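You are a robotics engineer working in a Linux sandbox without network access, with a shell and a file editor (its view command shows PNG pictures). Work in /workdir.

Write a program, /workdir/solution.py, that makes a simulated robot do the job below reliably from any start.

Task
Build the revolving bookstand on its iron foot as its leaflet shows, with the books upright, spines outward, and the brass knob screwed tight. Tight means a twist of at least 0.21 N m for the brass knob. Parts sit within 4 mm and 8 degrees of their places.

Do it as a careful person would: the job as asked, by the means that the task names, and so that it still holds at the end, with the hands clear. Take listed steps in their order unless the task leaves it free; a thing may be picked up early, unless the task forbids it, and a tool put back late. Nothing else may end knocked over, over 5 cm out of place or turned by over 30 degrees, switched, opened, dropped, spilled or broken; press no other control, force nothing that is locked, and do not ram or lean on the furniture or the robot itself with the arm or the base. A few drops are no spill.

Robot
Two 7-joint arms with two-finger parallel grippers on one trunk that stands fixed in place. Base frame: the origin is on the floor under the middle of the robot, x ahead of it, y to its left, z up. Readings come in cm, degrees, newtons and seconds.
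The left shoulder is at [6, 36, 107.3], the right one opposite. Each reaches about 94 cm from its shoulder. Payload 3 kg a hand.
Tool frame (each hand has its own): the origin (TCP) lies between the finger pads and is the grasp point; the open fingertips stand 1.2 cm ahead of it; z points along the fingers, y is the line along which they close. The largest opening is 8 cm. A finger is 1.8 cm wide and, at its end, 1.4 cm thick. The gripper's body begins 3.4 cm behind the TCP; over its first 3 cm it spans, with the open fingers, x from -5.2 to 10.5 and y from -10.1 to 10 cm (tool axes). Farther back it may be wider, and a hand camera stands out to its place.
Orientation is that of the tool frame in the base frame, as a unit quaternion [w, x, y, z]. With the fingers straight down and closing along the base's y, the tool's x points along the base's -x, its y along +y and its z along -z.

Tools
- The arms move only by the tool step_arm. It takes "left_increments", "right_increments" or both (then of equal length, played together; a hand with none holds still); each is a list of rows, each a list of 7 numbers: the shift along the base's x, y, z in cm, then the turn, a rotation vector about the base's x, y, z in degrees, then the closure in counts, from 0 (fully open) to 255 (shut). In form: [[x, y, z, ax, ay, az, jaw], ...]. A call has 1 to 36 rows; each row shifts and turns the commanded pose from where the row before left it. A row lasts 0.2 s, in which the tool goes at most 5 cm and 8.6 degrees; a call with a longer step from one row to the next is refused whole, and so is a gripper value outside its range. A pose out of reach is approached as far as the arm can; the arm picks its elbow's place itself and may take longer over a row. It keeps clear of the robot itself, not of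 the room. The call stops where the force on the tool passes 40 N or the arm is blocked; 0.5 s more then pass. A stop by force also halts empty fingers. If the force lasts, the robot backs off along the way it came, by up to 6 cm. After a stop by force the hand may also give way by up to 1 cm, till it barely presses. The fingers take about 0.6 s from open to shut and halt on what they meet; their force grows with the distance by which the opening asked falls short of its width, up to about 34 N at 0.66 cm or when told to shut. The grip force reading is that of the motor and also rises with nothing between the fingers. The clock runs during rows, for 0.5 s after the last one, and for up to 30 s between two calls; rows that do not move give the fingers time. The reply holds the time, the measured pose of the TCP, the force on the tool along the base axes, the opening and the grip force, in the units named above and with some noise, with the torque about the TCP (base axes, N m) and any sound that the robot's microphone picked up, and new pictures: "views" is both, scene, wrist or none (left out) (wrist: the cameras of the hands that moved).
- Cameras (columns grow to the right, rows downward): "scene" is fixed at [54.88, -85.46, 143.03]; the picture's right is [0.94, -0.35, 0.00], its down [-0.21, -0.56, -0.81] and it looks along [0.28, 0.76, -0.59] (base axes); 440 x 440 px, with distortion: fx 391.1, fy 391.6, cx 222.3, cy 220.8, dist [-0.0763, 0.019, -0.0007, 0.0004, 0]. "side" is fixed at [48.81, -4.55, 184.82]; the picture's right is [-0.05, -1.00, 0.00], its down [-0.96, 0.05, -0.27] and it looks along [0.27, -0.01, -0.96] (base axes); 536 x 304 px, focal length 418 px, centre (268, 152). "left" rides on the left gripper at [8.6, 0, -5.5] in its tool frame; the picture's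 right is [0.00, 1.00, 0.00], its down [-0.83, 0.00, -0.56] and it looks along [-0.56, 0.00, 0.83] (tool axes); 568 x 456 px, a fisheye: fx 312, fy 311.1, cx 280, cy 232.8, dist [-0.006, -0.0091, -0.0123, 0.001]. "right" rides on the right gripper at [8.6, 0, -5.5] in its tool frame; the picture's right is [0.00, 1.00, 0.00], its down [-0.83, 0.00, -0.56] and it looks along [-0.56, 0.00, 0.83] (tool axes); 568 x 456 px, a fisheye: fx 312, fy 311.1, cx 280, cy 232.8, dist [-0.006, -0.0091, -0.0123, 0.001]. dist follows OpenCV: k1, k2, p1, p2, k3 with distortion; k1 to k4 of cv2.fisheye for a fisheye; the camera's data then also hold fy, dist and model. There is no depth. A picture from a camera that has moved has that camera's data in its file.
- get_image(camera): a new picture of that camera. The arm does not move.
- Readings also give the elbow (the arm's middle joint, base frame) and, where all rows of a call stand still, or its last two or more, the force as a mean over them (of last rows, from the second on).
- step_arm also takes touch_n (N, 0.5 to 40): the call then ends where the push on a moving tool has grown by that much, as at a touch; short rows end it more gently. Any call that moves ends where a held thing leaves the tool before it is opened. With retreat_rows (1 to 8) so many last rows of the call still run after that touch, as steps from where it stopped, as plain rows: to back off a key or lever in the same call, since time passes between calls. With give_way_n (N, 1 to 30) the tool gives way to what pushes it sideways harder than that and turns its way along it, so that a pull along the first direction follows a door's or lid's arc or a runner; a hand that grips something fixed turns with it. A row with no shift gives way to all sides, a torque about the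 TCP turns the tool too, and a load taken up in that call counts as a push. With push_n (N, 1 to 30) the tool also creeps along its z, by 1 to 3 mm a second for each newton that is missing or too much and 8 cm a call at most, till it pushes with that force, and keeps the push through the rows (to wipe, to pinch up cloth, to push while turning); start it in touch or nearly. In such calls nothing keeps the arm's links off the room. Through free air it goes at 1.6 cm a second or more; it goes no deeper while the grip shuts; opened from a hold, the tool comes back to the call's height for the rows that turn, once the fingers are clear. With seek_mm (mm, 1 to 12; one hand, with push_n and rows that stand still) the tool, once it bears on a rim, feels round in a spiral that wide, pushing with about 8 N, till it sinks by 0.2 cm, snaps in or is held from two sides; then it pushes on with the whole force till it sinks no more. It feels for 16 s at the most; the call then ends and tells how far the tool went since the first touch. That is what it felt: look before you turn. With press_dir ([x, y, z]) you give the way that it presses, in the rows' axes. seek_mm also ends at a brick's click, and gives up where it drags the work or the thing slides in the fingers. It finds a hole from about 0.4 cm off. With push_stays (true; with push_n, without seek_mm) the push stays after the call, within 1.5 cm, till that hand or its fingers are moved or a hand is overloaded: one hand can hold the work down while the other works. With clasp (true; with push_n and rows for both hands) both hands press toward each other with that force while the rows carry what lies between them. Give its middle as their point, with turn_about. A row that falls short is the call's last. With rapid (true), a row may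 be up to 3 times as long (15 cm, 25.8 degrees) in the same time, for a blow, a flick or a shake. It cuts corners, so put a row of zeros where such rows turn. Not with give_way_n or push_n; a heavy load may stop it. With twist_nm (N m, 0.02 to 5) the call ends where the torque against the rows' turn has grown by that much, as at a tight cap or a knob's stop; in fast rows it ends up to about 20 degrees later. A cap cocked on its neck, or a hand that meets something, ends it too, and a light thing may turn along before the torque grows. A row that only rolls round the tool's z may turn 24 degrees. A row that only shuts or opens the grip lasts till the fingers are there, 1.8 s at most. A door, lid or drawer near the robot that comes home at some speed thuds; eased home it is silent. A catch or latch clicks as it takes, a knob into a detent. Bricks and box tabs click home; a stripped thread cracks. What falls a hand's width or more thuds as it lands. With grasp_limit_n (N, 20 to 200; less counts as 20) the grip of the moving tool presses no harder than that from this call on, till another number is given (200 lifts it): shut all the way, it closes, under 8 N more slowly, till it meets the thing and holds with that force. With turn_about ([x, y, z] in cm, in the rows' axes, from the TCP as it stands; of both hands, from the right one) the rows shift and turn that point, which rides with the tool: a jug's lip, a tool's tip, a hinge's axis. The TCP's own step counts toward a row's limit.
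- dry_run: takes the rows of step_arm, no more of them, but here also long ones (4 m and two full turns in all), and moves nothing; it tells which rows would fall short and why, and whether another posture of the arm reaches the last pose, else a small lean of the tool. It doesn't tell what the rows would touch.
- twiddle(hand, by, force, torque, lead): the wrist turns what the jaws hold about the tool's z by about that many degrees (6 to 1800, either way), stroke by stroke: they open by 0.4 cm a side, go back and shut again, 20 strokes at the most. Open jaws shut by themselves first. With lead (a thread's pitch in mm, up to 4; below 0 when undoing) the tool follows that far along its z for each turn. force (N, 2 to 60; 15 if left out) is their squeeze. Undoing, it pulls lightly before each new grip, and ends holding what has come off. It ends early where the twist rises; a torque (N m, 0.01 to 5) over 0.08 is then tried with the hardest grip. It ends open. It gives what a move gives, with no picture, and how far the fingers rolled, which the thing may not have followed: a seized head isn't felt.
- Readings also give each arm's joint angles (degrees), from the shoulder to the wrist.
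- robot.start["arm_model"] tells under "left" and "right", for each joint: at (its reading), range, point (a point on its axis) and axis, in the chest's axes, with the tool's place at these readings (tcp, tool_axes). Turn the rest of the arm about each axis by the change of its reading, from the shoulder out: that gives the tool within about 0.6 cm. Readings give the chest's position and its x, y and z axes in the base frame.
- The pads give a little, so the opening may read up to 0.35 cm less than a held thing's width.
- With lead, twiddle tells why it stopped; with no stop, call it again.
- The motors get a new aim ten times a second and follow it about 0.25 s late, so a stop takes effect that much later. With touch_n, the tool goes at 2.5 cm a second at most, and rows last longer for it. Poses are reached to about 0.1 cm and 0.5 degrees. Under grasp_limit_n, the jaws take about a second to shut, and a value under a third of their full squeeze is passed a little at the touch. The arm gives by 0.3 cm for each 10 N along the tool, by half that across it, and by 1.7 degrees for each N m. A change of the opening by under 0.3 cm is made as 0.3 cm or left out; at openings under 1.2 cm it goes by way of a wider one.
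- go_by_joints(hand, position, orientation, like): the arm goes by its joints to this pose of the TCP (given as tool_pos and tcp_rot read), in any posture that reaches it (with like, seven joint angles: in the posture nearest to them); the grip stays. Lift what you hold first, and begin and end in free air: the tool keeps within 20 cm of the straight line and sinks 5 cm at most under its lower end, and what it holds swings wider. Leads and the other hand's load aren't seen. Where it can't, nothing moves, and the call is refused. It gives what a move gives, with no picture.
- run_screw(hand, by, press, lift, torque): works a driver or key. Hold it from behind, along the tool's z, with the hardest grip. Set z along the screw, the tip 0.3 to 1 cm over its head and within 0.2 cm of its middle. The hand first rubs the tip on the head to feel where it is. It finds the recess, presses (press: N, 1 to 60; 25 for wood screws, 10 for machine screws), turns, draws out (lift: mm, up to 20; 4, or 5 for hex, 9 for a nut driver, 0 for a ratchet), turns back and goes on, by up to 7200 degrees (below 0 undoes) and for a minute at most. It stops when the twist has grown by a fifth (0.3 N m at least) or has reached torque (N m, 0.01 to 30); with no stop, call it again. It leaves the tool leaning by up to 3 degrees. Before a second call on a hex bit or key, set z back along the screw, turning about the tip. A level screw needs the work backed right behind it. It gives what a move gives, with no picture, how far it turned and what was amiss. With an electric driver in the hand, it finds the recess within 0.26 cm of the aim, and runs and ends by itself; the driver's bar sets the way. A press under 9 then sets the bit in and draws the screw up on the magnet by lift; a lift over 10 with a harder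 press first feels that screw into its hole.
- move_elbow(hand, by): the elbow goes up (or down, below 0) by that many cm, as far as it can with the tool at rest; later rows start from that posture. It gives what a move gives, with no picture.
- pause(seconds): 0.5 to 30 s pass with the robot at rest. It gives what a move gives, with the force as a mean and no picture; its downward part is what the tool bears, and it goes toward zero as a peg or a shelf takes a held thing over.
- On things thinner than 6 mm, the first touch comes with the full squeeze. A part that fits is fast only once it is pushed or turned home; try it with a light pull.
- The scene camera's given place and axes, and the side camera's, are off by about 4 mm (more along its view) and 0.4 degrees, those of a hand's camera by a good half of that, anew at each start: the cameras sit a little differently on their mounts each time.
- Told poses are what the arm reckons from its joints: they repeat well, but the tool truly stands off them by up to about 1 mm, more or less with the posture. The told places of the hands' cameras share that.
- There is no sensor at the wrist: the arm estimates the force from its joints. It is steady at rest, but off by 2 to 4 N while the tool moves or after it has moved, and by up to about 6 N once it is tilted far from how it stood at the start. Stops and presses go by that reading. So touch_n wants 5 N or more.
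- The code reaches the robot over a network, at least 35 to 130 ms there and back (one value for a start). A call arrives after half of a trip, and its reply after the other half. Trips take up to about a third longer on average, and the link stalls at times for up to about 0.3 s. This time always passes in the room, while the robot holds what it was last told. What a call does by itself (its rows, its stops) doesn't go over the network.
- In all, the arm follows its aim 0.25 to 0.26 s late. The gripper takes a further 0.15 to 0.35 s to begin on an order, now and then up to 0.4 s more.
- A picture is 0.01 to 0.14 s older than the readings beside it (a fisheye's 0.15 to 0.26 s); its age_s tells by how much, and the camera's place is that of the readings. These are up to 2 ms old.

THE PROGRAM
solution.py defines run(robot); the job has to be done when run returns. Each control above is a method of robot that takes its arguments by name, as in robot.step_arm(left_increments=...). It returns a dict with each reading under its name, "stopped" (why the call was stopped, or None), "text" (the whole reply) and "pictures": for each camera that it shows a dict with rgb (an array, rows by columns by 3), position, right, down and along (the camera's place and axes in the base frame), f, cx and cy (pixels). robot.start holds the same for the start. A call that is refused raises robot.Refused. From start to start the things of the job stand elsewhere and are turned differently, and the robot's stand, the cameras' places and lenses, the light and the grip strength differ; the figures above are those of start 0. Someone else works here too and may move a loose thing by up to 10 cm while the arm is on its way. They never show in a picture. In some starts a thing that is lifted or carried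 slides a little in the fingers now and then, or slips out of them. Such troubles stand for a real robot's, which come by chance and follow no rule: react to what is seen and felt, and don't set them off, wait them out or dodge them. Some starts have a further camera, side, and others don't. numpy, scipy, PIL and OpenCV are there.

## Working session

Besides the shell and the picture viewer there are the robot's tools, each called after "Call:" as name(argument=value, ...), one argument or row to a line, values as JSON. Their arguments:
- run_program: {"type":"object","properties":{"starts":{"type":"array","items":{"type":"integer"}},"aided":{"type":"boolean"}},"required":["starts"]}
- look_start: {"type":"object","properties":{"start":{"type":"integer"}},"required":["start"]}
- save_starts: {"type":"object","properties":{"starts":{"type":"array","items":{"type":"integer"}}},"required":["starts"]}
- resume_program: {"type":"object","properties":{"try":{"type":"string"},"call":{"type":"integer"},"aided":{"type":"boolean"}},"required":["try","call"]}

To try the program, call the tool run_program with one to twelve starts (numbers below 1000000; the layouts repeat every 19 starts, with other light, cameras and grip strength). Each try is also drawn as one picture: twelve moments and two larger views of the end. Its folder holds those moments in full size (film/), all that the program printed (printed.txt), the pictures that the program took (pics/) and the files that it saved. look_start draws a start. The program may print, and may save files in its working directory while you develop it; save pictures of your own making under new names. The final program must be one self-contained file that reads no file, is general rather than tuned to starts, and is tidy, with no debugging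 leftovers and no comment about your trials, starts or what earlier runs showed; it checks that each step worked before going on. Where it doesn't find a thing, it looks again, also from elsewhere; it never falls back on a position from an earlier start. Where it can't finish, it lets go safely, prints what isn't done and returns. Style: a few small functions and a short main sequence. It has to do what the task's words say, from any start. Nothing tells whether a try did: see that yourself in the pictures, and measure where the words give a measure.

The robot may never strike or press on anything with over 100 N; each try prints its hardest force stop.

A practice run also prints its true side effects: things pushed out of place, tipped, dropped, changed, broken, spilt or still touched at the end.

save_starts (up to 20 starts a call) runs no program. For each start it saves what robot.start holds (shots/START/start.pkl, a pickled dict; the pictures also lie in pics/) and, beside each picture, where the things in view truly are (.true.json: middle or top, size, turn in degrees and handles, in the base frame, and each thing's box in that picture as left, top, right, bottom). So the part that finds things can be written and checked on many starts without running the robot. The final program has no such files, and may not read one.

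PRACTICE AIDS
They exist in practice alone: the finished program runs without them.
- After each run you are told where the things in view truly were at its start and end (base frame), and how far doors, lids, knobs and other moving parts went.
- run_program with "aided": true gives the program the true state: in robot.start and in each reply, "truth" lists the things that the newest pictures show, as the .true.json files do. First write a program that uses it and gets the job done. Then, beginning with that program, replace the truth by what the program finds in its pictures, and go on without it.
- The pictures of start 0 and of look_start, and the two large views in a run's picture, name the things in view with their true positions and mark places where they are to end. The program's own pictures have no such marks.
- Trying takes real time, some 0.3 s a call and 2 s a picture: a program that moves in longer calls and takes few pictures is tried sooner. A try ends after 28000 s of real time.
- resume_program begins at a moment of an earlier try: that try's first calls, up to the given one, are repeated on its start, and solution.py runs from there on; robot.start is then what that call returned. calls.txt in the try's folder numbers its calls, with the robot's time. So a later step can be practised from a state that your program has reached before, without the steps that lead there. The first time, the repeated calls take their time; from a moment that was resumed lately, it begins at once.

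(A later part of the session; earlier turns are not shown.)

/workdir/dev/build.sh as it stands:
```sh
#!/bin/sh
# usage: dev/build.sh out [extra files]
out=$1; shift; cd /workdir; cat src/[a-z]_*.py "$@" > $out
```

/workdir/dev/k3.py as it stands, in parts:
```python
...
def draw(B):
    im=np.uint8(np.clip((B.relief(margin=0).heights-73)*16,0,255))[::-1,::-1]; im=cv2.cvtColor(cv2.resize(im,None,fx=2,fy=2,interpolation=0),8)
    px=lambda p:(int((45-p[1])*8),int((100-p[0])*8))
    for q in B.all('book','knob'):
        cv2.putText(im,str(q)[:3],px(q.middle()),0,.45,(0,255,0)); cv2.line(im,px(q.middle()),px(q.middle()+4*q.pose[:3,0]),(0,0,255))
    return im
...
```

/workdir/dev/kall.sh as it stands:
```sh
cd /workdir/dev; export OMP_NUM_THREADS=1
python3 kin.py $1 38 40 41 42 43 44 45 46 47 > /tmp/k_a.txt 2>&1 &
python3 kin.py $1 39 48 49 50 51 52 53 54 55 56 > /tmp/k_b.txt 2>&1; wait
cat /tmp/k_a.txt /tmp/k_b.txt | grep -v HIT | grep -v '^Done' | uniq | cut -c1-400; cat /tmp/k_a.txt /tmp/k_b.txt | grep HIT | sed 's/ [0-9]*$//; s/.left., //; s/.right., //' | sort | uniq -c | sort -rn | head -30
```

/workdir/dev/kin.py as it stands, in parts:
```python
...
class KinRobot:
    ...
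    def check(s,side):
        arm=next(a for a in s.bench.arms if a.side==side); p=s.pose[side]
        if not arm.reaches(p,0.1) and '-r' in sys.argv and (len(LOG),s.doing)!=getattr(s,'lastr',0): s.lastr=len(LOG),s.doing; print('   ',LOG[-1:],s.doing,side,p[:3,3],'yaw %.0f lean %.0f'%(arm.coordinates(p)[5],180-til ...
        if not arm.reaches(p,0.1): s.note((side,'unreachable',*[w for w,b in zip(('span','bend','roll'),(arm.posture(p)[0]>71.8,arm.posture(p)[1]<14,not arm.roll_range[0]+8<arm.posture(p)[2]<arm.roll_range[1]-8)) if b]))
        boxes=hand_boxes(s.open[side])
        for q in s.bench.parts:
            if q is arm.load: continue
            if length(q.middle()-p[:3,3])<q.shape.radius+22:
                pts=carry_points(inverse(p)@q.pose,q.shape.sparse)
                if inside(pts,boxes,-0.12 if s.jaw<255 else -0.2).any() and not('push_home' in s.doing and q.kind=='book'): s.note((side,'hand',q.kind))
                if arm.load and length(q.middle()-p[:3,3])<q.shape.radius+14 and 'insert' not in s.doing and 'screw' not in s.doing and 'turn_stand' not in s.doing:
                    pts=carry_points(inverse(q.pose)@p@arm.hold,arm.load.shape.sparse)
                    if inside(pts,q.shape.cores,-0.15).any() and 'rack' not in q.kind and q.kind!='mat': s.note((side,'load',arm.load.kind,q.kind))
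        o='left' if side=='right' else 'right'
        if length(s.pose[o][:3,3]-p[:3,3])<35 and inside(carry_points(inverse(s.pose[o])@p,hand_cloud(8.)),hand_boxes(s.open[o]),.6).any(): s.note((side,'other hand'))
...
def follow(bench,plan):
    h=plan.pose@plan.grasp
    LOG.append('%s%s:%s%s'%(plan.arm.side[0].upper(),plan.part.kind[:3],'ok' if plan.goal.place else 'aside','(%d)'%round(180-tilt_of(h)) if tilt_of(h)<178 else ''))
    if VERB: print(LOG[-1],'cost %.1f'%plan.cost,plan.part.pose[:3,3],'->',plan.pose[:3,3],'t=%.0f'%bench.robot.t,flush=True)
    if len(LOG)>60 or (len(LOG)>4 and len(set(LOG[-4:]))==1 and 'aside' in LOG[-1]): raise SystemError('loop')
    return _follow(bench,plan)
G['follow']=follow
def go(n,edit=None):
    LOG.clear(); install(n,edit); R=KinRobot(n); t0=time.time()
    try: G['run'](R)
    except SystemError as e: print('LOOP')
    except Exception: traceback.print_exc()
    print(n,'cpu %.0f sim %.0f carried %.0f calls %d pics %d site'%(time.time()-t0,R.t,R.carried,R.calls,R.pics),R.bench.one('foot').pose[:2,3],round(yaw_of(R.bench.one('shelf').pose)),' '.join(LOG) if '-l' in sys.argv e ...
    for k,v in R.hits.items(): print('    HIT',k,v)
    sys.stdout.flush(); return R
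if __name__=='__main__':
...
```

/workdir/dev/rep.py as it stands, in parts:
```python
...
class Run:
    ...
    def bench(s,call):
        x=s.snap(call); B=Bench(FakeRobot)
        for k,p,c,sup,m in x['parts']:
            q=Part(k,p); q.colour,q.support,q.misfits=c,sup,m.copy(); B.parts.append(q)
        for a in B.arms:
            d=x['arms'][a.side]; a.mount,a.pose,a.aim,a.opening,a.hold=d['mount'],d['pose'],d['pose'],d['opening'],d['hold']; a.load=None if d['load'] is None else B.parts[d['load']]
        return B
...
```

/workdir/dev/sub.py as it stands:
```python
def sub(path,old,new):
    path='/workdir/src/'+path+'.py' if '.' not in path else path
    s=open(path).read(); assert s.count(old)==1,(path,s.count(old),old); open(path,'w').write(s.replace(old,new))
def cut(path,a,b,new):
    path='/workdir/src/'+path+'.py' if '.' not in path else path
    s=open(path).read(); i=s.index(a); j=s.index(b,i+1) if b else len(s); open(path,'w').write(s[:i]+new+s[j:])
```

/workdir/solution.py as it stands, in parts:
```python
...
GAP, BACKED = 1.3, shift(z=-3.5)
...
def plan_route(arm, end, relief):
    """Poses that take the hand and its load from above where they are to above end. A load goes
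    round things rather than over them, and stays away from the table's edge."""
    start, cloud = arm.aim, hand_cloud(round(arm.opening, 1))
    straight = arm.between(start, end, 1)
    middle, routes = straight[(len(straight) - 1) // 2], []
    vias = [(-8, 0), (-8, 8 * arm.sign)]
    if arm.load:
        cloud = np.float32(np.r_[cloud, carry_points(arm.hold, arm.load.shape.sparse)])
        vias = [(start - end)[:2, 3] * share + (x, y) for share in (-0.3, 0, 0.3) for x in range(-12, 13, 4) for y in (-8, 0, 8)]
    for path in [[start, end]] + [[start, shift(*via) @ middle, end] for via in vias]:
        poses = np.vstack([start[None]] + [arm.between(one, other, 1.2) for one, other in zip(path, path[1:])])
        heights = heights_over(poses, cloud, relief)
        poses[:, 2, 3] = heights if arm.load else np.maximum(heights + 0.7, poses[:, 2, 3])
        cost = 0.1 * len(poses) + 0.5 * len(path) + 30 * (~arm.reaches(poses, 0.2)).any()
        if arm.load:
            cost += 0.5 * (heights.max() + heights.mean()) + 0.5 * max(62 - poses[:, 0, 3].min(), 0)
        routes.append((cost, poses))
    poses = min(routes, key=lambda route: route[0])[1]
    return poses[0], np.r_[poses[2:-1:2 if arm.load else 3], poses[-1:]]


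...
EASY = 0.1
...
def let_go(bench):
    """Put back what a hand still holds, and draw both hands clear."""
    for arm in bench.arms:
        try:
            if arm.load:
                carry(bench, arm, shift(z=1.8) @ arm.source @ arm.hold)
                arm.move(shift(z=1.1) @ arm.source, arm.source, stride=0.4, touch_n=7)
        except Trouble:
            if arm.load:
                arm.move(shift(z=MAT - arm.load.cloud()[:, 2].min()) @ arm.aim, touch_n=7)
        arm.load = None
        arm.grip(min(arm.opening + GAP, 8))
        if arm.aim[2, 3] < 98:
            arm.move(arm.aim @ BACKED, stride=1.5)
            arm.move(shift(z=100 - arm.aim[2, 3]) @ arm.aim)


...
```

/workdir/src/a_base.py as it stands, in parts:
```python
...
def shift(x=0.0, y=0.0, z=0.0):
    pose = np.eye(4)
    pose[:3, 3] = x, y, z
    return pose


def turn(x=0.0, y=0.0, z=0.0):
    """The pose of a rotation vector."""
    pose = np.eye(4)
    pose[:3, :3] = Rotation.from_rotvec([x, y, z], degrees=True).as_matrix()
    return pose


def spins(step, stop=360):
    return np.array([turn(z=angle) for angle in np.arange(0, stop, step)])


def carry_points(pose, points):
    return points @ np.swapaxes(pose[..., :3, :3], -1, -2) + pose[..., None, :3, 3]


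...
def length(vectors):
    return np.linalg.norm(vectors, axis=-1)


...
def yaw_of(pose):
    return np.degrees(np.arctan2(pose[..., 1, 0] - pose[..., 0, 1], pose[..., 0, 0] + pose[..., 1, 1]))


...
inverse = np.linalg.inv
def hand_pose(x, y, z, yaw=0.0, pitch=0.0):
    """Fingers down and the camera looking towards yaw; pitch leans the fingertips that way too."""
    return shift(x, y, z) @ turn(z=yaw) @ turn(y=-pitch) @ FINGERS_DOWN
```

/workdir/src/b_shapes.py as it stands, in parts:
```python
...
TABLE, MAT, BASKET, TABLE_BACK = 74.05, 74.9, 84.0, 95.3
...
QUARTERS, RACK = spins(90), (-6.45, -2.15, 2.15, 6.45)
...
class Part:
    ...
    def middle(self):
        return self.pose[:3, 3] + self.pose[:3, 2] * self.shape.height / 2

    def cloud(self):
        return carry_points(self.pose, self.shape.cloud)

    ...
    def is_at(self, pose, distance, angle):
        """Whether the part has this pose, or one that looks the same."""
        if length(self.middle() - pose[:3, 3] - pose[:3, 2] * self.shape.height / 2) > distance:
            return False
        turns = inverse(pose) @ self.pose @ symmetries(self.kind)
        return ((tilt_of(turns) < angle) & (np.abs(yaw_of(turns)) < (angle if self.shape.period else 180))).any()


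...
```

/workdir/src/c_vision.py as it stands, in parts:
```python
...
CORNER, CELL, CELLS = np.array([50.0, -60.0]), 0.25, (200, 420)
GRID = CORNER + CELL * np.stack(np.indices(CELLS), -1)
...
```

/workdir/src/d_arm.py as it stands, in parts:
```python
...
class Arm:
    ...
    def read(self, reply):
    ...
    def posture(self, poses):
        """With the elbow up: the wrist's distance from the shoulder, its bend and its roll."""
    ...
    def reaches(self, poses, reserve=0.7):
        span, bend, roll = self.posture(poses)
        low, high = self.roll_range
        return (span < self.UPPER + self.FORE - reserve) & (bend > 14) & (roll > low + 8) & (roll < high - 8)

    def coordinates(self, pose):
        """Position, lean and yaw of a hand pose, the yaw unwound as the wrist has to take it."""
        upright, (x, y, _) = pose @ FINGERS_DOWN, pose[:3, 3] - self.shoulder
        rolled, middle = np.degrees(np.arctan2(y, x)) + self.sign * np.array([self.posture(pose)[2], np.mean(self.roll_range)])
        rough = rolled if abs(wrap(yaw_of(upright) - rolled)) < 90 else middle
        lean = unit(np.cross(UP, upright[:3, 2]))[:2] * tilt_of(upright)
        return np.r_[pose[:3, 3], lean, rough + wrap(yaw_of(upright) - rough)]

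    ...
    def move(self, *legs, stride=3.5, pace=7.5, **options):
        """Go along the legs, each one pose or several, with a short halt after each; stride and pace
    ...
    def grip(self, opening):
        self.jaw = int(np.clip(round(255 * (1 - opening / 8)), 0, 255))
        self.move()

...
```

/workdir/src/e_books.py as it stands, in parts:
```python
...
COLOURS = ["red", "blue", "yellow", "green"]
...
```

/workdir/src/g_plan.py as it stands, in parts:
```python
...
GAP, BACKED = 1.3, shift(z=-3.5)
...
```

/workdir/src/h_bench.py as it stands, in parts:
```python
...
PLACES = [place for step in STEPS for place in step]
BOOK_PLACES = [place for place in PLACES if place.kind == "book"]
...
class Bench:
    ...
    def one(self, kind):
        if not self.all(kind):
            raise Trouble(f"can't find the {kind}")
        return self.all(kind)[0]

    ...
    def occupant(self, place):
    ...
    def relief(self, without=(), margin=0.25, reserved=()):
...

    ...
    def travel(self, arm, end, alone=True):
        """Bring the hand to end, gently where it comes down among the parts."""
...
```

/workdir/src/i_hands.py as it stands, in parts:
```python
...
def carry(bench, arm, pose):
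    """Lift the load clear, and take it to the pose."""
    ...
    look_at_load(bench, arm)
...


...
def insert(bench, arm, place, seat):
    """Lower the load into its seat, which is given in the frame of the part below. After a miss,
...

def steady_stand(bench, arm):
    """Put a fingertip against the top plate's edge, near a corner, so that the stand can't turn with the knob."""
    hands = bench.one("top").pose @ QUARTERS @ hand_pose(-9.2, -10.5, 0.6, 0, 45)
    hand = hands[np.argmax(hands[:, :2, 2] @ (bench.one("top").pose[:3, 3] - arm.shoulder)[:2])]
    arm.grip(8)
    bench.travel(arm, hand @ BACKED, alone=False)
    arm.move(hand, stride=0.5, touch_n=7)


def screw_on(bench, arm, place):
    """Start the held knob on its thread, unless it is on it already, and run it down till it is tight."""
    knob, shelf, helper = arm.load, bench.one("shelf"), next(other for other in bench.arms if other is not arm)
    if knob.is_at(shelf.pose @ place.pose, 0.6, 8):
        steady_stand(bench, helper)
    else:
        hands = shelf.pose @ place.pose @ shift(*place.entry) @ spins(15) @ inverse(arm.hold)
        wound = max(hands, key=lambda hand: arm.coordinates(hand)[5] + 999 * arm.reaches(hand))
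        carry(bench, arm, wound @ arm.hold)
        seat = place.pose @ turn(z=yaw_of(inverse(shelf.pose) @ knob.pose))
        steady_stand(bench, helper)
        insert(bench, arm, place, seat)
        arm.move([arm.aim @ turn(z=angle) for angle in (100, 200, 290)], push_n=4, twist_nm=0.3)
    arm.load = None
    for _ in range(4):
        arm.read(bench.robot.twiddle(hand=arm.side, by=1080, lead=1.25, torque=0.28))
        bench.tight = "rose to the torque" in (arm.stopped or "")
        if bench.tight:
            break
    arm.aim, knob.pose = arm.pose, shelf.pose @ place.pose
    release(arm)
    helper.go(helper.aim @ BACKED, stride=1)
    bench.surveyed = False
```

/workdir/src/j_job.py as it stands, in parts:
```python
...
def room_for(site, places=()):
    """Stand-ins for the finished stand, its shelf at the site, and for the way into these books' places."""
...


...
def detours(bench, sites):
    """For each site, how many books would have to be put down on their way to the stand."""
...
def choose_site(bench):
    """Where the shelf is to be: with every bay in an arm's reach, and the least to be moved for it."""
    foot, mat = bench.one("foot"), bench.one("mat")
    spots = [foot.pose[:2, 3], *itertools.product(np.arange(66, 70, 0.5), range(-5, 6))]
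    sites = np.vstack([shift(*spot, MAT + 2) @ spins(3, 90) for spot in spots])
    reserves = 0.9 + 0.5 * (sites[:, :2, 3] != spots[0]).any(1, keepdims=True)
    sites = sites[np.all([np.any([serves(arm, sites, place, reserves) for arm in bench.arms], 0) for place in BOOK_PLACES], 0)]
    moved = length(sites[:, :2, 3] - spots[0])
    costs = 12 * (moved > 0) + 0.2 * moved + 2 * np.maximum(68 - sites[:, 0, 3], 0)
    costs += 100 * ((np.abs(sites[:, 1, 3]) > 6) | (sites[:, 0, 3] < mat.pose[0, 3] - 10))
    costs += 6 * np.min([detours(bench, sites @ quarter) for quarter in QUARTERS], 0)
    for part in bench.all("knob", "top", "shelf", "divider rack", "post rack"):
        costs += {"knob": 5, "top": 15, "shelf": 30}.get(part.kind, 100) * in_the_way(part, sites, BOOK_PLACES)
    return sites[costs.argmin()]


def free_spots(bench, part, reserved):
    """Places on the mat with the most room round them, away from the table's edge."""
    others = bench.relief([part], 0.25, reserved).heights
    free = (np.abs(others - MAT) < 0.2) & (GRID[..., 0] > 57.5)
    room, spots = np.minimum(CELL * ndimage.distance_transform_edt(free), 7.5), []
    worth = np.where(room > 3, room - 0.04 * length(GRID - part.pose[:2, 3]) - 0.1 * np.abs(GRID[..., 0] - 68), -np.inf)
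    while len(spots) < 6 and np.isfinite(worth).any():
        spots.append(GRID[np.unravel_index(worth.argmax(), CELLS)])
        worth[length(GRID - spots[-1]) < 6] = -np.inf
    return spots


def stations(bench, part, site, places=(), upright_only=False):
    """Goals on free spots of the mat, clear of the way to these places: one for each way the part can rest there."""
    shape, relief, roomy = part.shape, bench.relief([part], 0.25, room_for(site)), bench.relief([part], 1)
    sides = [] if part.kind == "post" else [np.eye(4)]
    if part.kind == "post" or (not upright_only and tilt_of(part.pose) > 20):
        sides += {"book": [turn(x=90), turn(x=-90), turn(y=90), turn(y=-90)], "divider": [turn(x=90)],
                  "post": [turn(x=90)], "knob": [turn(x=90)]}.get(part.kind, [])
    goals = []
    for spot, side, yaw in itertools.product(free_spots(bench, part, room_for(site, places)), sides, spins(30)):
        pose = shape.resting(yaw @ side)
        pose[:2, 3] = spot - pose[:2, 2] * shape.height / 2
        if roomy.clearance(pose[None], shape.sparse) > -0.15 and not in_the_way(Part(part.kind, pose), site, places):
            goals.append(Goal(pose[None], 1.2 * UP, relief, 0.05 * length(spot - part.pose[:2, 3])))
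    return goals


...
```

Call:
run_program(
  starts=[77],
)

```text
start 77: the program ran to its end; ended at 61 s after 23 calls; force stops 0; side effects: none; picture: runs/049_start77/film.png
truly, at the start (base frame, cm): iron foot middle [80.8, -5.0, 77.4], turned 101.0 degrees; turning shelf middle [82.9, 13.8, 81.6], turned -89.0 degrees; divider panel middle [75.6, 28.4, 79.8], turned -91.0 degrees; divider panel middle [79.9, 28.3, 79.8], turned -91.0 degrees; divider panel middle [84.2, 28.3, 79.8], turned -91.0 degrees; divider panel middle [88.5, 28.2, 79.8], turned -91.0 degrees; corner post middle [74.6, -43.1, 80.1], turned -91.0 degrees; corner post middle [78.9, -43.2, 80.1], turned -91.0 degrees; corner post middle [83.2, -43.2, 80.1], turned -91.0 degrees; corner post middle [87.5, -43.3, 80.1], turned -91.0 degrees; red miniature book middle [59.6, 10.4, 78.7], turned 35.0 degrees; red miniature book middle [66.1, -33.7, 78.7], turned 90.0 degrees; blue miniature book middle [64.9, -21.5, 78.7], turned -91.0 degrees; blue miniature book middle [62.8, 21.6, 78.7], turned -156.0 degrees; yellow miniature book middle [67.1, 4.1, 78.7], turned 124.0 degrees; yellow miniature book middle [64.5, -42.1, 78.7], turned -126.0 degrees
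truly, at the end (base frame, cm): iron foot middle [80.8, -5.0, 77.4], turned 101.0 degrees; turning shelf middle [82.9, 13.8, 81.6], turned -89.0 degrees; divider panel middle [75.6, 28.4, 79.8], turned -91.0 degrees; divider panel middle [79.9, 28.3, 79.8], turned -91.0 degrees; divider panel middle [84.2, 28.3, 79.8], turned -91.0 degrees; divider panel middle [88.5, 28.2, 79.8], turned -91.0 degrees; corner post middle [74.6, -43.1, 80.1], turned -91.0 degrees; corner post middle [78.9, -43.2, 80.1], turned -91.0 degrees; corner post middle [83.2, -43.2, 80.1], turned -91.0 degrees; corner post middle [87.5, -43.3, 80.1], turned -91.0 degrees; red miniature book middle [59.6, 10.4, 78.7], turned 35.0 degrees; red miniature book middle [66.1, -33.7, 78.7], turned 90.0 degrees; blue miniature book middle [64.9, -21.5, 78.7], turned -91.0 degrees; blue miniature book middle [62.8, 21.6, 78.7], turned -156.0 degrees; yellow miniature book middle [67.1, 4.1, 78.7], turned 124.0 degrees; yellow miniature book middle [64.5, -42.1, 78.7], turned -126.0 degrees
```

```bash
cd /workdir; cut -c1-170 runs/049*/log.txt | grep -v 'steady_stand $' | head -40; while pgrep -f kin.py >/dev/null; do sleep 5; done; cat /tmp/kall.txt | cut -c1-220
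```

```text
  18 c7   * pause {'seconds': 0.5} None []
  18 c7 left 68 0 55 [74.5, 28.8, -30.3, 113.5, 143.1, 3.0, -124.3] [15.72, 16.4, 131.59]
  25 c9   * pause {'seconds': 0.5} None []
  25 c9 parked [-0.9, -18.6, -14.3, 140.3, -5.4, 57.8, -11.6] [3.52, 38.01, 139.8]
  36 c14   * pause {'seconds': 0.5} None []
  36 c14 left 69 -5 63 [40.1, 29.4, -2.2, 108.6, -105.2, 7.9, 113.9] [23.61, 21.6, 130.81]
  44 c16   * pause {'seconds': 0.5} None []
  44 c16 parked [-20.7, -18.3, 4.5, 140.5, 1.7, 57.9, -17.4] [4.2, 34.59, 139.91]
  54 c21   * pause {'seconds': 0.5} None []
  54 c21 left 68 5 46 [35.9, 17.2, 1.5, 123.9, 142.1, 7.3, -147.7] [19.8, 25.7, 135.12]
  61 c23   * pause {'seconds': 0.5} None []
  61 c23 parked [-18.2, -18.1, 2.3, 140.3, 0.7, 57.8, -16.3] [4.18, 35.1, 139.89]
  61 c23 END cpu 0 pics 0
38 cpu 47 sim 1078 carried 251 calls 433 pics 171 site [69. -5.] -27 aside Rboo0 Rfoo0 Ldiv4 Rboo10 Lboo14
40 cpu 45 sim 1084 carried 256 calls 434 pics 167 site [68. -5.] 147 aside Lboo0 Lboo0 Rfoo0 Ldiv4 Rboo14 Rboo16
41 cpu 48 sim 1069 carried 243 calls 426 pics 163 site [69. -3.] 150 aside Lboo0 Rfoo0 Ldiv4 Rboo10 Rboo14
42 cpu 53 sim 1069 carried 255 calls 440 pics 171 site [69. -5.] -117 aside Rboo0 Lboo0 Rfoo0 Ldiv4 Rboo10 Rboo12 Rboo16
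43 cpu 60 sim 1151 carried 269 calls 470 pics 179 site [68.5 -0. ] 141 aside Lboo0 Lboo0 Rboo0 Rfoo0 Ldiv4 Lboo9 Rboo10 Lboo13 Lboo14
44 cpu 48 sim 1017 carried 223 calls 409 pics 159 site [68.5  1. ] -39 aside Rboo0 Lfoo0 Ldiv4 Lboo10
45 cpu 53 sim 1159 carried 263 calls 470 pics 179 site [68. -2.] -36 aside Lboo0 Rboo0 Rfoo0 Ldiv4 Rboo10 Rboo12 Lboo14 Lboo15 Rboo16
46 cpu 40 sim 992 carried 236 calls 405 pics 159 site [68.5 -0. ] 144 aside Rboo0 Rfoo0 Rboo14 Rkno18
LOOP
47 cpu 27 sim 546 carried 142 calls 242 pics 100 site [68.5  2. ] -42 aside Lboo0 Rfoo0 Rboo0 Ldiv4 Rboo10 Rboo10 Rboo10 Rboo10
no way to take the divider to its place
Not in place: divider, post, post, post, post, blue book, blue book, red book, red book, green book, green book, yellow book, yellow book, top, knob
39 cpu 29 sim 527 carried 67 calls 207 pics 113 site [69. -5.] -27 aside Rboo0 Lboo0 Rkno0 Rfoo0
no way to take the green book to its place
Not in place: green book, yellow book, yellow book, top, knob
48 cpu 43 sim 942 carried 197 calls 394 pics 176 site [66.5 -3. ] 48 aside Lboo0 Rkno0 Rboo0 Rfoo0 Lboo10 Rboo12
49 cpu 58 sim 1181 carried 287 calls 467 pics 175 site [68.5  1. ] -39 aside Lboo0 Rboo0 Rkno0 Rfoo0 Ldiv4 Lboo12 Lboo12 Lboo12
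50 cpu 55 sim 1115 carried 255 calls 448 pics 171 site [68.5 -0. ] -39 aside Lboo0 Lboo0 Lfoo0 Rboo11 Lboo12 Lboo14 Rkno18
51 cpu 49 sim 1073 carried 251 calls 427 pics 163 site [68. -2.] -36 aside Lboo0 Rfoo0 Ldiv4 Lboo9 Lboo10
52 cpu 52 sim 1046 carried 250 calls 422 pics 163 site [69. -5.] 63 aside Lboo0 Rboo0 Rfoo0 Ldiv4 Rboo12
53 cpu 51 sim 1136 carried 256 calls 457 pics 175 site [69. -5.] -27 aside Lboo0 Rboo0 Rfoo0 Ldiv4 Rboo10 Lboo14
no way to take the yellow book to its place
Not in place: yellow book, top, knob
54 cpu 46 sim 1065 carried 228 calls 432 pics 186 site [68.5  2. ] 138 aside Lfoo0 Ldiv4 Lboo11 Lboo12 Rboo14 Rboo14
55 cpu 45 sim 1115 carried 247 calls 456 pics 175 site [68. -2.] 144 aside Lboo0 Rboo0 Rfoo0 Ldiv4 Lboo10 Rboo12 Rboo14 Rkno18
56 cpu 40 sim 1103 carried 251 calls 448 pics 171 site [69. -3.] 150 aside Rboo0 Rfoo0 Ldiv4 Lboo10 Lboo10 Rboo14 Rboo16
     14     HIT ('tour>park', 'unreachable', 'bend')
     14     HIT ('screw_on>steady_stand>travel', 'unreachable', 'bend')
     13     HIT ('tour>park', 'unreachable', 'bend', 'roll')
     13     HIT ('screw_on>steady_stand>travel', 'unreachable', 'bend', 'roll')
     11     HIT ('screw_on>steady_stand', 'unreachable', 'bend')
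     11     HIT ('screw_on', 'unreachable', 'bend')
      7     HIT ('screw_on>steady_stand>travel', 'unreachable', 'roll')
      6     HIT ('tour>park', 'unreachable', 'roll')
      4     HIT ('pick>travel', 'unreachable', 'bend')
      3     HIT ('tour>park', 'other hand')
      3     HIT ('screw_on>steady_stand', 'unreachable', 'bend', 'roll')
      3     HIT ('screw_on', 'unreachable', 'bend', 'roll')
      2     HIT ('screw_on>steady_stand>travel', 'other hand')
      2     HIT ('carry>travel', 'unreachable', 'bend')
      1     HIT ('tour>park', 'unreachable', 'span')
      1     HIT ('screw_on>carry>travel', 'unreachable', 'bend')
      1     HIT ('pick>travel>park', 'unreachable', 'bend')
      1     HIT ('carry>travel', 'unreachable', 'span', 'roll')
      1     HIT ('carry>travel', 'unreachable', 'span')
```

```bash
cd /workdir/dev && cat > /tmp/e1.py <<'EOF'
from sub import *
cut('i_hands','def steady_stand','''    arm.load = None
    for _ in range(4)''','''def steady_stand(bench, arm):
    """Put a fingertip against the top plate's edge, near a corner, so that the stand can't turn with the knob."""
    corners = bench.one("top").pose @ QUARTERS @ shift(-7.7, -6, 0.6)
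    corner = corners[np.argmax(corners[:, :3, 0] @ (bench.one("top").middle() - arm.shoulder))]
    hands = [corner @ turn(z=swing) @ hand_pose(-1.5, -4.5, 0, 0, 45) for swing in (0, 20)]
    hand = max(hands, key=lambda hand: arm.posture(hand)[1])
    arm.grip(8)
    bench.travel(arm, hand @ shift(z=-10), alone=False)
    arm.go(hand @ shift(z=-1.5), touch_n=7)
    arm.move(hand, stride=0.2, touch_n=7)


def screw_on(bench, arm, place):
    """Start the held knob on its thread, unless it is on it already, and run it down till it is tight."""
    knob, shelf, helper = arm.load, bench.one("shelf"), next(other for other in bench.arms if other is not arm)
    if not knob.is_at(shelf.pose @ place.pose, 0.6, 8):
        hands = shelf.pose @ place.pose @ shift(*place.entry) @ spins(15) @ inverse(arm.hold)
        wound = max(hands, key=lambda hand: arm.coordinates(hand)[5] + 999 * arm.reaches(hand))
        carry(bench, arm, wound @ arm.hold)
        insert(bench, arm, place, place.pose @ turn(z=yaw_of(inverse(shelf.pose) @ knob.pose)))
        arm.move([arm.aim @ turn(z=angle) for angle in (100, 200, 290)], push_n=4, twist_nm=0.3)
    steady_stand(bench, helper)
''')
sub('i_hands','''helper.go(helper.aim @ BACKED, stride=1)''','''helper.go(helper.aim @ shift(z=-10), stride=1)''')
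EOF
PYTHONPATH=$PYTHONPATH:. python3 /tmp/e1.py; python3 - <<'EOF'
s=open('/workdir/dev/kin.py').read()
s=s.replace("def go(n,edit=None):","""def draw(b,name):
    im=np.full((50*9,105*9,3),255,np.uint8); px=lambda P:np.int32(np.c_[(45-P[:,1])*9,(100-P[:,0])*9])
    col={'red':(0,0,255),'blue':(255,0,0),'green':(0,160,0),'yellow':(0,190,220)}
    ps=[p for p in b.parts if p.kind!='table']
    if b.occupant(PLACES[0]):
        op=[p for p in BOOK_PLACES if not b.occupant(p)]; ms=room_for(b.one('shelf').pose,op)[1:]
        for m,p in zip(ms,op): m.colour=p.colour
        ps+=ms
    for p in ps:
        h=cv2.convexHull(px(p.cloud()))
        if p.kind=='book': cv2.fillConvexPoly(im,h,col[p.colour]); cv2.circle(im,tuple(px(carry_points(p.pose,np.array([[2.7,0,4]])))[0].tolist()),4,(0,0,0),-1)
        else: cv2.polylines(im,[h],True,col.get(p.colour,(0,0,0)))
    for a in b.arms: cv2.circle(im,tuple(px(a.shoulder[None])[0].tolist()),int(79*9),(170,170,170))
    for a,c in MOVES: cv2.arrowedLine(im,*[tuple(q) for q in px(np.array([a,c])).tolist()],(200,0,200),1,tipLength=.05)
    cv2.imwrite(f'/workdir/v/k{name}.png',im)
MOVES=[]
def go(n,edit=None):
    MOVES.clear()""").replace("    sys.stdout.flush(); return R","    draw(R.bench,n); sys.stdout.flush(); return R").replace("    h=plan.pose@plan.grasp\n","    h=plan.pose@plan.grasp\n    if not plan.goal.place: MOVES.append((plan.part.pose[:3,3],plan.pose[:3,3]))\n")
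s=s.replace("if not arm.reaches(p,0.1): s.note","if not arm.reaches(p,0.1) and (arm.posture(p)[1]>14 or '-r' in sys.argv): s.note")
open('/workdir/dev/kin.py','w').write(s)
EOF
export OMP_NUM_THREADS=1; python3 kin.py 39 48 >/tmp/a.txt 2>&1 & python3 kin.py 47 54 > /tmp/b.txt 2>&1; wait; grep -h cpu /tmp/a.txt /tmp/b.txt; cat > kview.py <<'EOF'
import sys,cv2,numpy as np
I=[cv2.imread(f'/workdir/v/k{n}.png') for n in sys.argv[1:]]
I+=[I[0]*0]*(len(I)%2)
cv2.imwrite('/workdir/v/a.png',cv2.resize(np.vstack([np.hstack(I[i:i+2]) for i in range(0,len(I),2)]),None,fx=.75,fy=.75,interpolation=cv2.INTER_AREA))
EOF
python3 kview.py 39 47 48 54
```

```text
39 cpu 25 sim 527 carried 67 calls 207 pics 113 site [69. -5.] -27 aside Rboo0 Lboo0 Rkno0 Rfoo0
48 cpu 41 sim 942 carried 197 calls 394 pics 176 site [66.5 -3. ] 48 aside Lboo0 Rkno0 Rboo0 Rfoo0 Lboo10 Rboo12
47 cpu 28 sim 546 carried 142 calls 242 pics 100 site [68.5  2. ] -42 aside Lboo0 Rfoo0 Rboo0 Ldiv4 Rboo10 Rboo10 Rboo10 Rboo10
54 cpu 43 sim 1065 carried 228 calls 432 pics 186 site [68.5  2. ] 138 aside Lfoo0 Ldiv4 Lboo11 Lboo12 Rboo14 Rboo14
```

View /workdir/v/a.png

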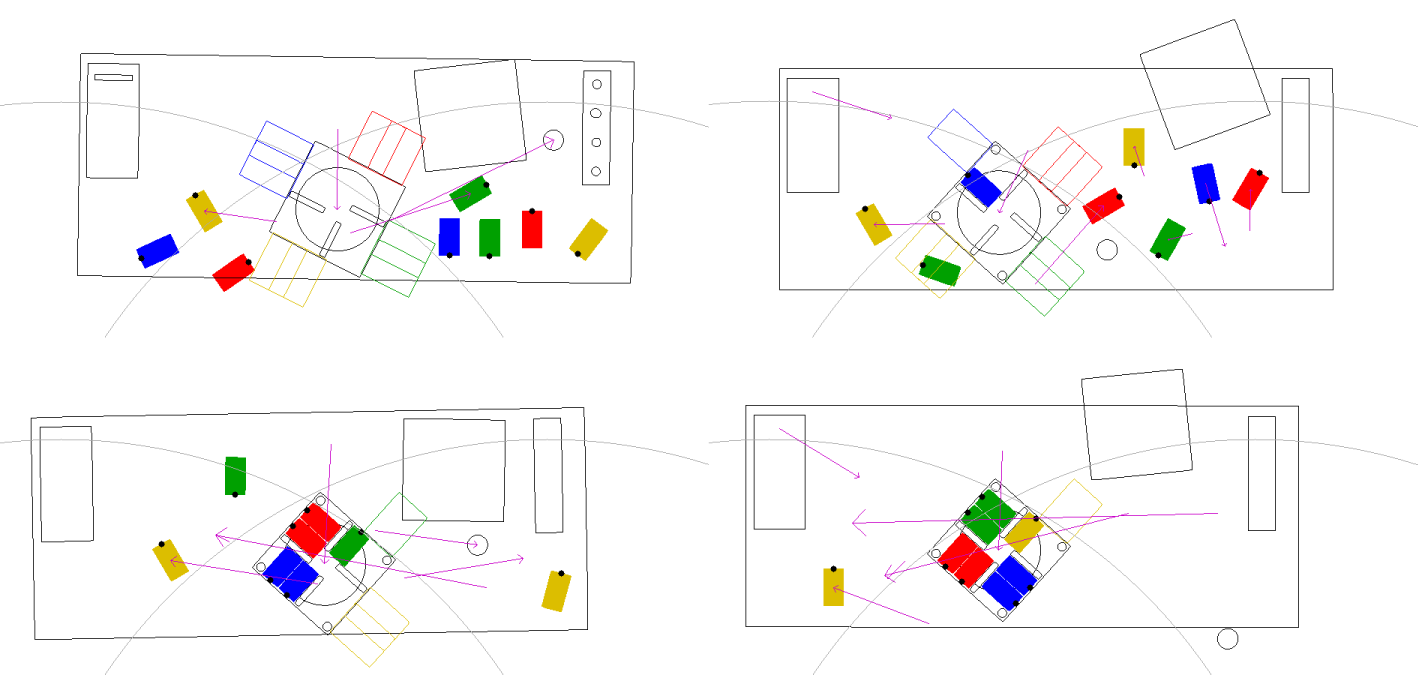

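```bash
cd /workdir/dev && cat > /tmp/e1.py <<'EOF'
from sub import *
cut('j_job','def free_spots','def stations','''def free_spots(bench, part, reserved, foci):
    """Places on the mat with room round them, away from the table's edge: a few near each focus."""
    others = bench.relief([part], 0.25, reserved).heights
    free = (np.abs(others - MAT) < 0.2) & (GRID[..., 0] > 57.5)
    room, spots = np.minimum(CELL * ndimage.distance_transform_edt(free), 6), []
    for focus in 4 * foci:
        if room.max() > 3:
            spots.append(GRID[np.unravel_index(np.where(room > 3, room - 0.2 * length(GRID - focus), -np.inf).argmax(), CELLS)])
            room[length(GRID - spots[-1]) < 4] = 0
    return spots


''')
sub('j_job','''    goals = []
    for spot, side, yaw in itertools.product(free_spots(bench, part, room_for(site, places)), sides, spins(30)):
''','''    bound_for = site @ QUARTERS[COLOURS.index(part.colour)] @ shift(14) if part.colour else part.pose
    goals, foci = [], [bound_for[:2, 3], (60, 0), part.pose[:2, 3]]
    for spot, side, yaw in itertools.product(free_spots(bench, part, room_for(site, places), foci), sides, spins(30)):
''')
sub('j_job','''0.05 * length(spot - part.pose[:2, 3])))''','''0.15 * length(spot - foci[0])))''')
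sub('j_job','range(-5, 6))]','range(-3, 4))]')
sub('j_job','(np.abs(sites[:, 1, 3]) > 6)','(np.abs(sites[:, 1, 3]) > 4)')
sub('j_job','''@ spins(3, 90) for spot''','''@ spins(3) for spot''')
sub('j_job','''    costs += 6 * np.min([detours(bench, sites @ quarter) for quarter in QUARTERS], 0)
''','''    costs += 6 * detours(bench, sites)
''')
EOF
PYTHONPATH=$PYTHONPATH:. python3 /tmp/e1.py; sh kall.sh > /tmp/kall.txt 2>&1; cut -c1-200 /tmp/kall.txt
```

```text
38 cpu 42 sim 1082 carried 247 calls 430 pics 171 site [69. -3.] -30 aside Lboo0 Rboo0 Rfoo0 Ldiv4 Rboo10
40 cpu 41 sim 1060 carried 250 calls 429 pics 167 site [67.5 -3. ] 144 aside Rboo0 Lboo0 Rfoo0 Ldiv4 Rboo14 Rboo16
41 cpu 42 sim 1019 carried 239 calls 417 pics 163 site [69. -3.] 150 aside Rboo0 Rfoo0 Ldiv4 Rboo10 Rboo14
42 cpu 49 sim 1111 carried 259 calls 456 pics 175 site [68.  2.] -39 aside Rboo0 Lboo0 Rfoo0 Ldiv4 Rboo10 Lboo10 Rboo12 Lboo14
43 cpu 54 sim 1112 carried 272 calls 463 pics 179 site [69. -3.] 150 aside Rboo0 Lboo0 Rboo0 Rfoo0 Ldiv4 Rboo10 Lboo13 Lboo14 Rboo16
44 cpu 41 sim 976 carried 226 calls 402 pics 159 site [68.5  1. ] -39 aside Rboo0 Lfoo0 Ldiv4 Lboo10
45 cpu 51 sim 1109 carried 247 calls 456 pics 175 site [68. -2.] -36 aside Lboo0 Rboo0 Rfoo0 Ldiv4 Rboo10 Lboo14 Lboo15 Rboo16
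46 cpu 44 sim 1003 carried 235 calls 408 pics 159 site [68.5  0. ] 144 aside Rboo0 Rfoo0 Rboo14 Rkno18
47 cpu 51 sim 1081 carried 250 calls 445 pics 171 site [68.5  2. ] -42 aside Lboo0 Rfoo0 Rboo0 Ldiv4 Rboo10 Rboo14 Rboo16
39 cpu 48 sim 1079 carried 255 calls 441 pics 171 site [69. -3.] -30 aside Rboo0 Lboo0 Rkno0 Rfoo0 Ldiv4 Rboo10 Rboo12
48 cpu 48 sim 1100 carried 271 calls 446 pics 171 site [68.5  0. ] 141 aside Rboo0 Lboo0 Lboo0 Lkno0 Rfoo0 Rboo10 Rboo10
49 cpu 48 sim 1053 carried 253 calls 430 pics 167 site [68.5  2. ] -42 aside Rboo0 Lboo0 Rkno0 Rfoo0 Ldiv4 Lboo12
50 cpu 45 sim 1017 carried 241 calls 416 pics 163 site [68.5 -0. ] -39 aside Lboo0 Rboo0 Lfoo0 Rboo12 Rkno18
51 cpu 46 sim 1062 carried 250 calls 433 pics 167 site [68. -2.] 144 aside Rboo0 Rfoo0 Ldiv4 Lboo9 Rboo10 Rboo14
52 cpu 48 sim 1066 carried 253 calls 439 pics 171 site [69. -3.] 60 aside Rboo0 Rboo0 Rfoo0 Ldiv4 Rboo12 Rboo14 Rboo16
53 cpu 56 sim 1167 carried 247 calls 474 pics 183 site [69. -3.] 60 aside Rboo0 Lboo0 Rboo0 Rfoo0 Ldiv4 Rboo10 Rboo12 Rboo14
54 cpu 46 sim 1085 carried 264 calls 435 pics 167 site [68.5  2. ] 138 aside Lfoo0 Ldiv4 Lboo11 Lboo12 Rboo14 Lboo16
55 cpu 46 sim 1027 carried 248 calls 429 pics 167 site [68.5 -2. ] 54 aside Rboo0 Rboo0 Rfoo0 Ldiv4 Lboo10 Rboo12
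56 cpu 46 sim 1059 carried 248 calls 431 pics 167 site [69. -3.] 150 aside Rboo0 Rfoo0 Ldiv4 Lboo10 Rboo14 Rboo16
     11     HIT ('tour>park', 'unreachable', 'roll')
     11     HIT ('screw_on>steady_stand>travel', 'unreachable', 'roll')
     11     HIT ('screw_on>steady_stand', 'unreachable', 'roll')
     11     HIT ('screw_on', 'unreachable', 'roll')
```

```bash
cd /workdir/dev && cat > /tmp/e1.py <<'EOF'
from sub import *
sub('j_job','''            if arm.load:
                carry(bench''','''            if arm.load:
                arm.move(shift(z=0.5) @ arm.aim, stride=EASY)
                carry(bench''')
sub('j_job','''        arm.grip(min(arm.opening + GAP, 8))
        if arm.aim[2, 3] < 98:
''','''        if arm.jaw == 255 and arm.opening > 0.3:
            arm.grip(arm.opening + GAP)
        if arm.aim[2, 3] < 98:
            arm.move(arm.aim @ shift(z=-0.6), stride=EASY)
''')
EOF
PYTHONPATH=$PYTHONPATH:. python3 /tmp/e1.py; cd ..; echo "_MAX_TROUBLES = 2" > dev/t2b.py; dev/build.sh solution.py dev/log.py dev/t2b.py; cat dev/lg.sh
```

```text
#!/bin/sh
# usage: [W=width N=maxlines X=exclude G=include S=skip] lg.sh run  -> compact log (capped)
sed 's/the force on the tool changed by as much as was asked; the commanded pose now lies on the row.s line, as far along as the tool got/TOUCH/; s/stopped in //; s/ ([a-z]* hand)://; s/  */ /g' $(ls -d /workdir/runs/$1* | head -1)/log.txt | grep -v -E "${X:-look_at_load|steer|pick w|-> pick True}" | grep -E "${G:-.}" | tail -n ${S:-+1} | head -${N:-50} | cut -c1-${W:-150}
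```

Call:
run_program(
  starts=[77,78,79,80],
  aided=true,
)

```text
start 77: the program ran to its end; ended at 1597 s after 790 calls; force stops 0; side effects: none; picture: runs/050_start77/film.png
truly, at the start (base frame, cm): iron foot middle [80.8, -5.0, 77.4], turned 101.0 degrees; turning shelf middle [82.9, 13.8, 81.6], turned -89.0 degrees; divider panel middle [75.6, 28.4, 79.8], turned -91.0 degrees; divider panel middle [79.9, 28.3, 79.8], turned -91.0 degrees; divider panel middle [84.2, 28.3, 79.8], turned -91.0 degrees; divider panel middle [88.5, 28.2, 79.8], turned -91.0 degrees; corner post middle [74.6, -43.1, 80.1], turned -91.0 degrees; corner post middle [78.9, -43.2, 80.1], turned -91.0 degrees; corner post middle [83.2, -43.2, 80.1], turned -91.0 degrees; corner post middle [87.5, -43.3, 80.1], turned -91.0 degrees; red miniature book middle [59.6, 10.4, 78.7], turned 35.0 degrees; red miniature book middle [66.1, -33.7, 78.7], turned 90.0 degrees; blue miniature book middle [64.9, -21.5, 78.7], turned -91.0 degrees; blue miniature book middle [62.8, 21.6, 78.7], turned -156.0 degrees; yellow miniature book middle [67.1, 4.1, 78.7], turned 124.0 degrees; yellow miniature book middle [64.5, -42.1, 78.7], turned -126.0 degrees
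truly, at the end (base frame, cm): iron foot middle [68.9, -2.9, 77.4], turned 11.0 degrees; turning shelf middle [69.0, -3.0, 83.6], turned -36.0 degrees; divider panel middle [73.2, -4.7, 82.0], turned -36.0 degrees; divider panel middle [64.7, -1.2, 82.0], turned 144.0 degrees; divider panel middle [67.2, -7.2, 82.0], turned -126.0 degrees; divider panel middle [70.7, 1.3, 82.0], turned 54.0 degrees; corner post middle [70.3, -12.2, 82.1], turned 9.0 degrees; corner post middle [59.7, -4.4, 82.1], turned -113.0 degrees; corner post middle [67.5, 6.2, 82.1], turned 103.0 degrees; corner post middle [78.1, -1.6, 82.1], turned -39.0 degrees; red miniature book middle [70.0, -9.1, 82.1], turned 54.0 degrees; red miniature book middle [71.9, -6.4, 82.1], turned 54.0 degrees; blue miniature book middle [74.9, -1.9, 82.1], turned 144.0 degrees; blue miniature book middle [72.2, -0.1, 82.1], turned 144.0 degrees; yellow miniature book middle [67.8, 2.9, 82.1], turned -127.0 degrees; yellow miniature book middle [66.0, 0.4, 82.1], turned -126.0 degrees
the red book doesn't go into its bay
Done.

start 78: the program ran to its end; ended at 1369 s after 751 calls; force stops 0; side effects: case knob is still touched; picture: runs/050_start78/film.png
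truly, at the start (base frame, cm): iron foot middle [73.9, -15.4, 77.4], turned -73.0 degrees; turning shelf middle [81.5, 4.8, 81.6], turned 5.0 degrees; divider panel middle [74.7, 23.6, 79.8], turned -91.0 degrees; divider panel middle [79.0, 23.5, 79.8], turned -91.0 degrees; divider panel middle [83.3, 23.5, 79.8], turned -91.0 degrees; divider panel middle [87.6, 23.5, 79.8], turned -91.0 degrees; corner post middle [74.0, -47.9, 80.1], turned -91.0 degrees; corner post middle [78.3, -47.9, 80.1], turned -91.0 degrees; corner post middle [82.6, -48.0, 80.1], turned -91.0 degrees; corner post middle [86.9, -48.0, 80.1], turned -91.0 degrees; red miniature book middle [65.0, 5.1, 78.7], turned -97.0 degrees; red miniature book middle [64.1, -38.3, 78.7], turned -91.0 degrees; blue miniature book middle [64.2, -26.3, 78.7], turned -91.0 degrees; blue miniature book middle [63.6, -1.4, 78.7], turned 23.0 degrees; yellow miniature book middle [90.3, -14.4, 78.7], turned -13.0 degrees; yellow miniature book middle [61.2, -47.5, 78.7], turned 1.0 degrees
truly, at the end (base frame, cm): iron foot middle [67.6, -3.0, 77.4], turned -3.0 degrees; turning shelf middle [67.6, -3.0, 83.6], turned 54.0 degrees; divider panel middle [69.3, 1.3, 82.1], turned -125.0 degrees; divider panel middle [63.4, -1.3, 82.0], turned 144.0 degrees; divider panel middle [65.9, -7.2, 82.0], turned -126.0 degrees; divider panel middle [71.8, -4.6, 82.1], turned -35.0 degrees; corner post middle [69.1, -12.1, 82.1], turned -39.0 degrees; corner post middle [58.4, -4.5, 82.1], turned -124.0 degrees; corner post middle [66.1, 6.3, 82.1], turned -81.0 degrees; corner post middle [76.8, -1.4, 82.1], turned -19.0 degrees; red miniature book middle [61.7, -4.0, 82.1], turned -36.0 degrees; red miniature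 book middle [64.3, -6.0, 82.1], turned -35.0 degrees; blue miniature book middle [70.6, -6.3, 82.1], turned 56.0 degrees; blue miniature book middle [68.7, -8.8, 82.1], turned 54.0 degrees; yellow miniature book middle [73.7, -1.8, 82.1], turned 144.0 degrees; yellow miniature book middle [70.8, 0.1, 82.1], turned 145.0 degrees
the divider slipped out of the fingers
the right hand didn't get through (out of reach)
the left hand didn't get through (out of reach)

start 79: the program ran to its end; ended at 1308 s after 652 calls; force stops 0; side effects: none; picture: runs/050_start79/film.png
truly, at the start (base frame, cm): iron foot middle [82.9, -1.7, 77.4], turned 5.0 degrees; turning shelf middle [81.0, 15.0, 81.6], turned -88.0 degrees; divider panel middle [73.5, 29.5, 79.8], turned -90.0 degrees; divider panel middle [77.8, 29.5, 79.8], turned -90.0 degrees; divider panel middle [82.1, 29.5, 79.8], turned -90.0 degrees; divider panel middle [86.4, 29.5, 79.8], turned -90.0 degrees; corner post middle [73.5, -42.0, 80.1], turned -90.0 degrees; corner post middle [77.8, -42.0, 80.1], turned -90.0 degrees; corner post middle [82.1, -42.0, 80.1], turned -90.0 degrees; corner post middle [86.4, -42.0, 80.1], turned -90.0 degrees; red miniature book middle [60.0, 10.8, 78.7], turned 162.0 degrees; red miniature book middle [70.1, -29.0, 78.7], turned -180.0 degrees; blue miniature book middle [65.8, -19.3, 78.7], turned 8.0 degrees; blue miniature book middle [66.0, 11.2, 78.7], turned -8.0 degrees; yellow miniature book middle [61.5, 0.5, 78.7], turned -22.0 degrees; yellow miniature book middle [60.2, -32.8, 78.7], turned -14.0 degrees
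truly, at the end (base frame, cm): iron foot middle [69.0, -3.0, 77.4], turned 154.0 degrees; turning shelf middle [69.0, -3.0, 83.6], turned -31.0 degrees; divider panel middle [73.4, -4.4, 82.0], turned -30.0 degrees; divider panel middle [64.7, -1.7, 82.0], turned 149.0 degrees; divider panel middle [67.7, -7.4, 82.0], turned -121.0 degrees; divider panel middle [70.4, 1.3, 82.0], turned 60.0 degrees; corner post middle [71.3, -12.1, 82.1], turned -141.0 degrees; corner post middle [60.0, -5.3, 82.1], turned -20.0 degrees; corner post middle [66.7, 6.0, 82.1], turned 63.0 degrees; corner post middle [78.1, -0.8, 82.1], turned -87.0 degrees; red miniature book middle [67.4, 3.0, 82.1], turned -121.0 degrees; red miniature book middle [65.8, 0.1, 82.1], turned -120.0 degrees; blue miniature book middle [63.1, -4.6, 82.1], turned -30.0 degrees; blue miniature book middle [66.0, -6.2, 82.1], turned -31.0 degrees; yellow miniature book middle [70.7, -9.1, 82.1], turned 60.0 degrees; yellow miniature book middle [72.2, -6.3, 82.1], turned 60.0 degrees
Done.

start 80: the program ran to its end; ended at 1039 s after 568 calls; force stops 0; side effects: none; picture: runs/050_start80/film.png
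truly, at the start (base frame, cm): iron foot middle [78.0, -12.6, 77.4], turned -91.0 degrees; turning shelf middle [82.0, 8.8, 81.6], turned -89.0 degrees; divider panel middle [74.8, 23.4, 79.8], turned -91.0 degrees; divider panel middle [79.1, 23.3, 79.8], turned -91.0 degrees; divider panel middle [83.4, 23.2, 79.8], turned -91.0 degrees; divider panel middle [87.7, 23.2, 79.8], turned -91.0 degrees; corner post middle [73.3, -48.1, 80.1], turned -91.0 degrees; corner post middle [77.6, -48.1, 80.1], turned -91.0 degrees; corner post middle [81.9, -48.2, 80.1], turned -91.0 degrees; corner post middle [86.2, -48.3, 80.1], turned -91.0 degrees; red miniature book middle [61.8, 6.4, 78.7], turned 118.0 degrees; red miniature book middle [61.8, -46.8, 78.7], turned -95.0 degrees; blue miniature book middle [64.6, -27.9, 78.7], turned 88.0 degrees; blue miniature book middle [65.5, -10.8, 78.7], turned -25.0 degrees; yellow miniature book middle [72.3, -2.0, 78.7], turned -99.0 degrees; yellow miniature book middle [68.8, -44.4, 78.7], turned -18.0 degrees
truly, at the end (base frame, cm): iron foot middle [67.4, 2.0, 77.4], turned -20.0 degrees; turning shelf middle [67.4, 1.9, 83.6], turned 62.0 degrees; divider panel middle [71.9, 0.7, 82.0], turned -28.0 degrees; divider panel middle [63.0, 3.0, 82.0], turned -28.0 degrees; divider panel middle [66.3, -2.5, 82.0], turned 62.0 degrees; divider panel middle [68.6, 6.3, 82.0], turned 62.0 degrees; corner post middle [73.3, -48.1, 80.1], turned -91.0 degrees; corner post middle [58.5, -0.8, 82.1], turned -21.0 degrees; corner post middle [64.8, 10.8, 82.1], turned -130.0 degrees; corner post middle [86.2, -48.4, 80.1], turned -91.0 degrees; red miniature book middle [69.3, 15.7, 78.7], turned 152.0 degrees; red miniature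 book middle [61.8, -46.9, 78.7], turned -95.0 degrees; blue miniature book middle [64.6, -27.9, 78.7], turned 88.0 degrees; blue miniature book middle [65.5, -10.8, 78.7], turned -25.0 degrees; yellow miniature book middle [68.9, -15.7, 78.7], turned -1.0 degrees; yellow miniature book middle [68.7, -44.4, 78.7], turned -18.0 degrees
the divider slipped out of the fingers
the divider doesn't go into its place
the right hand didn't get through (out of reach)
```

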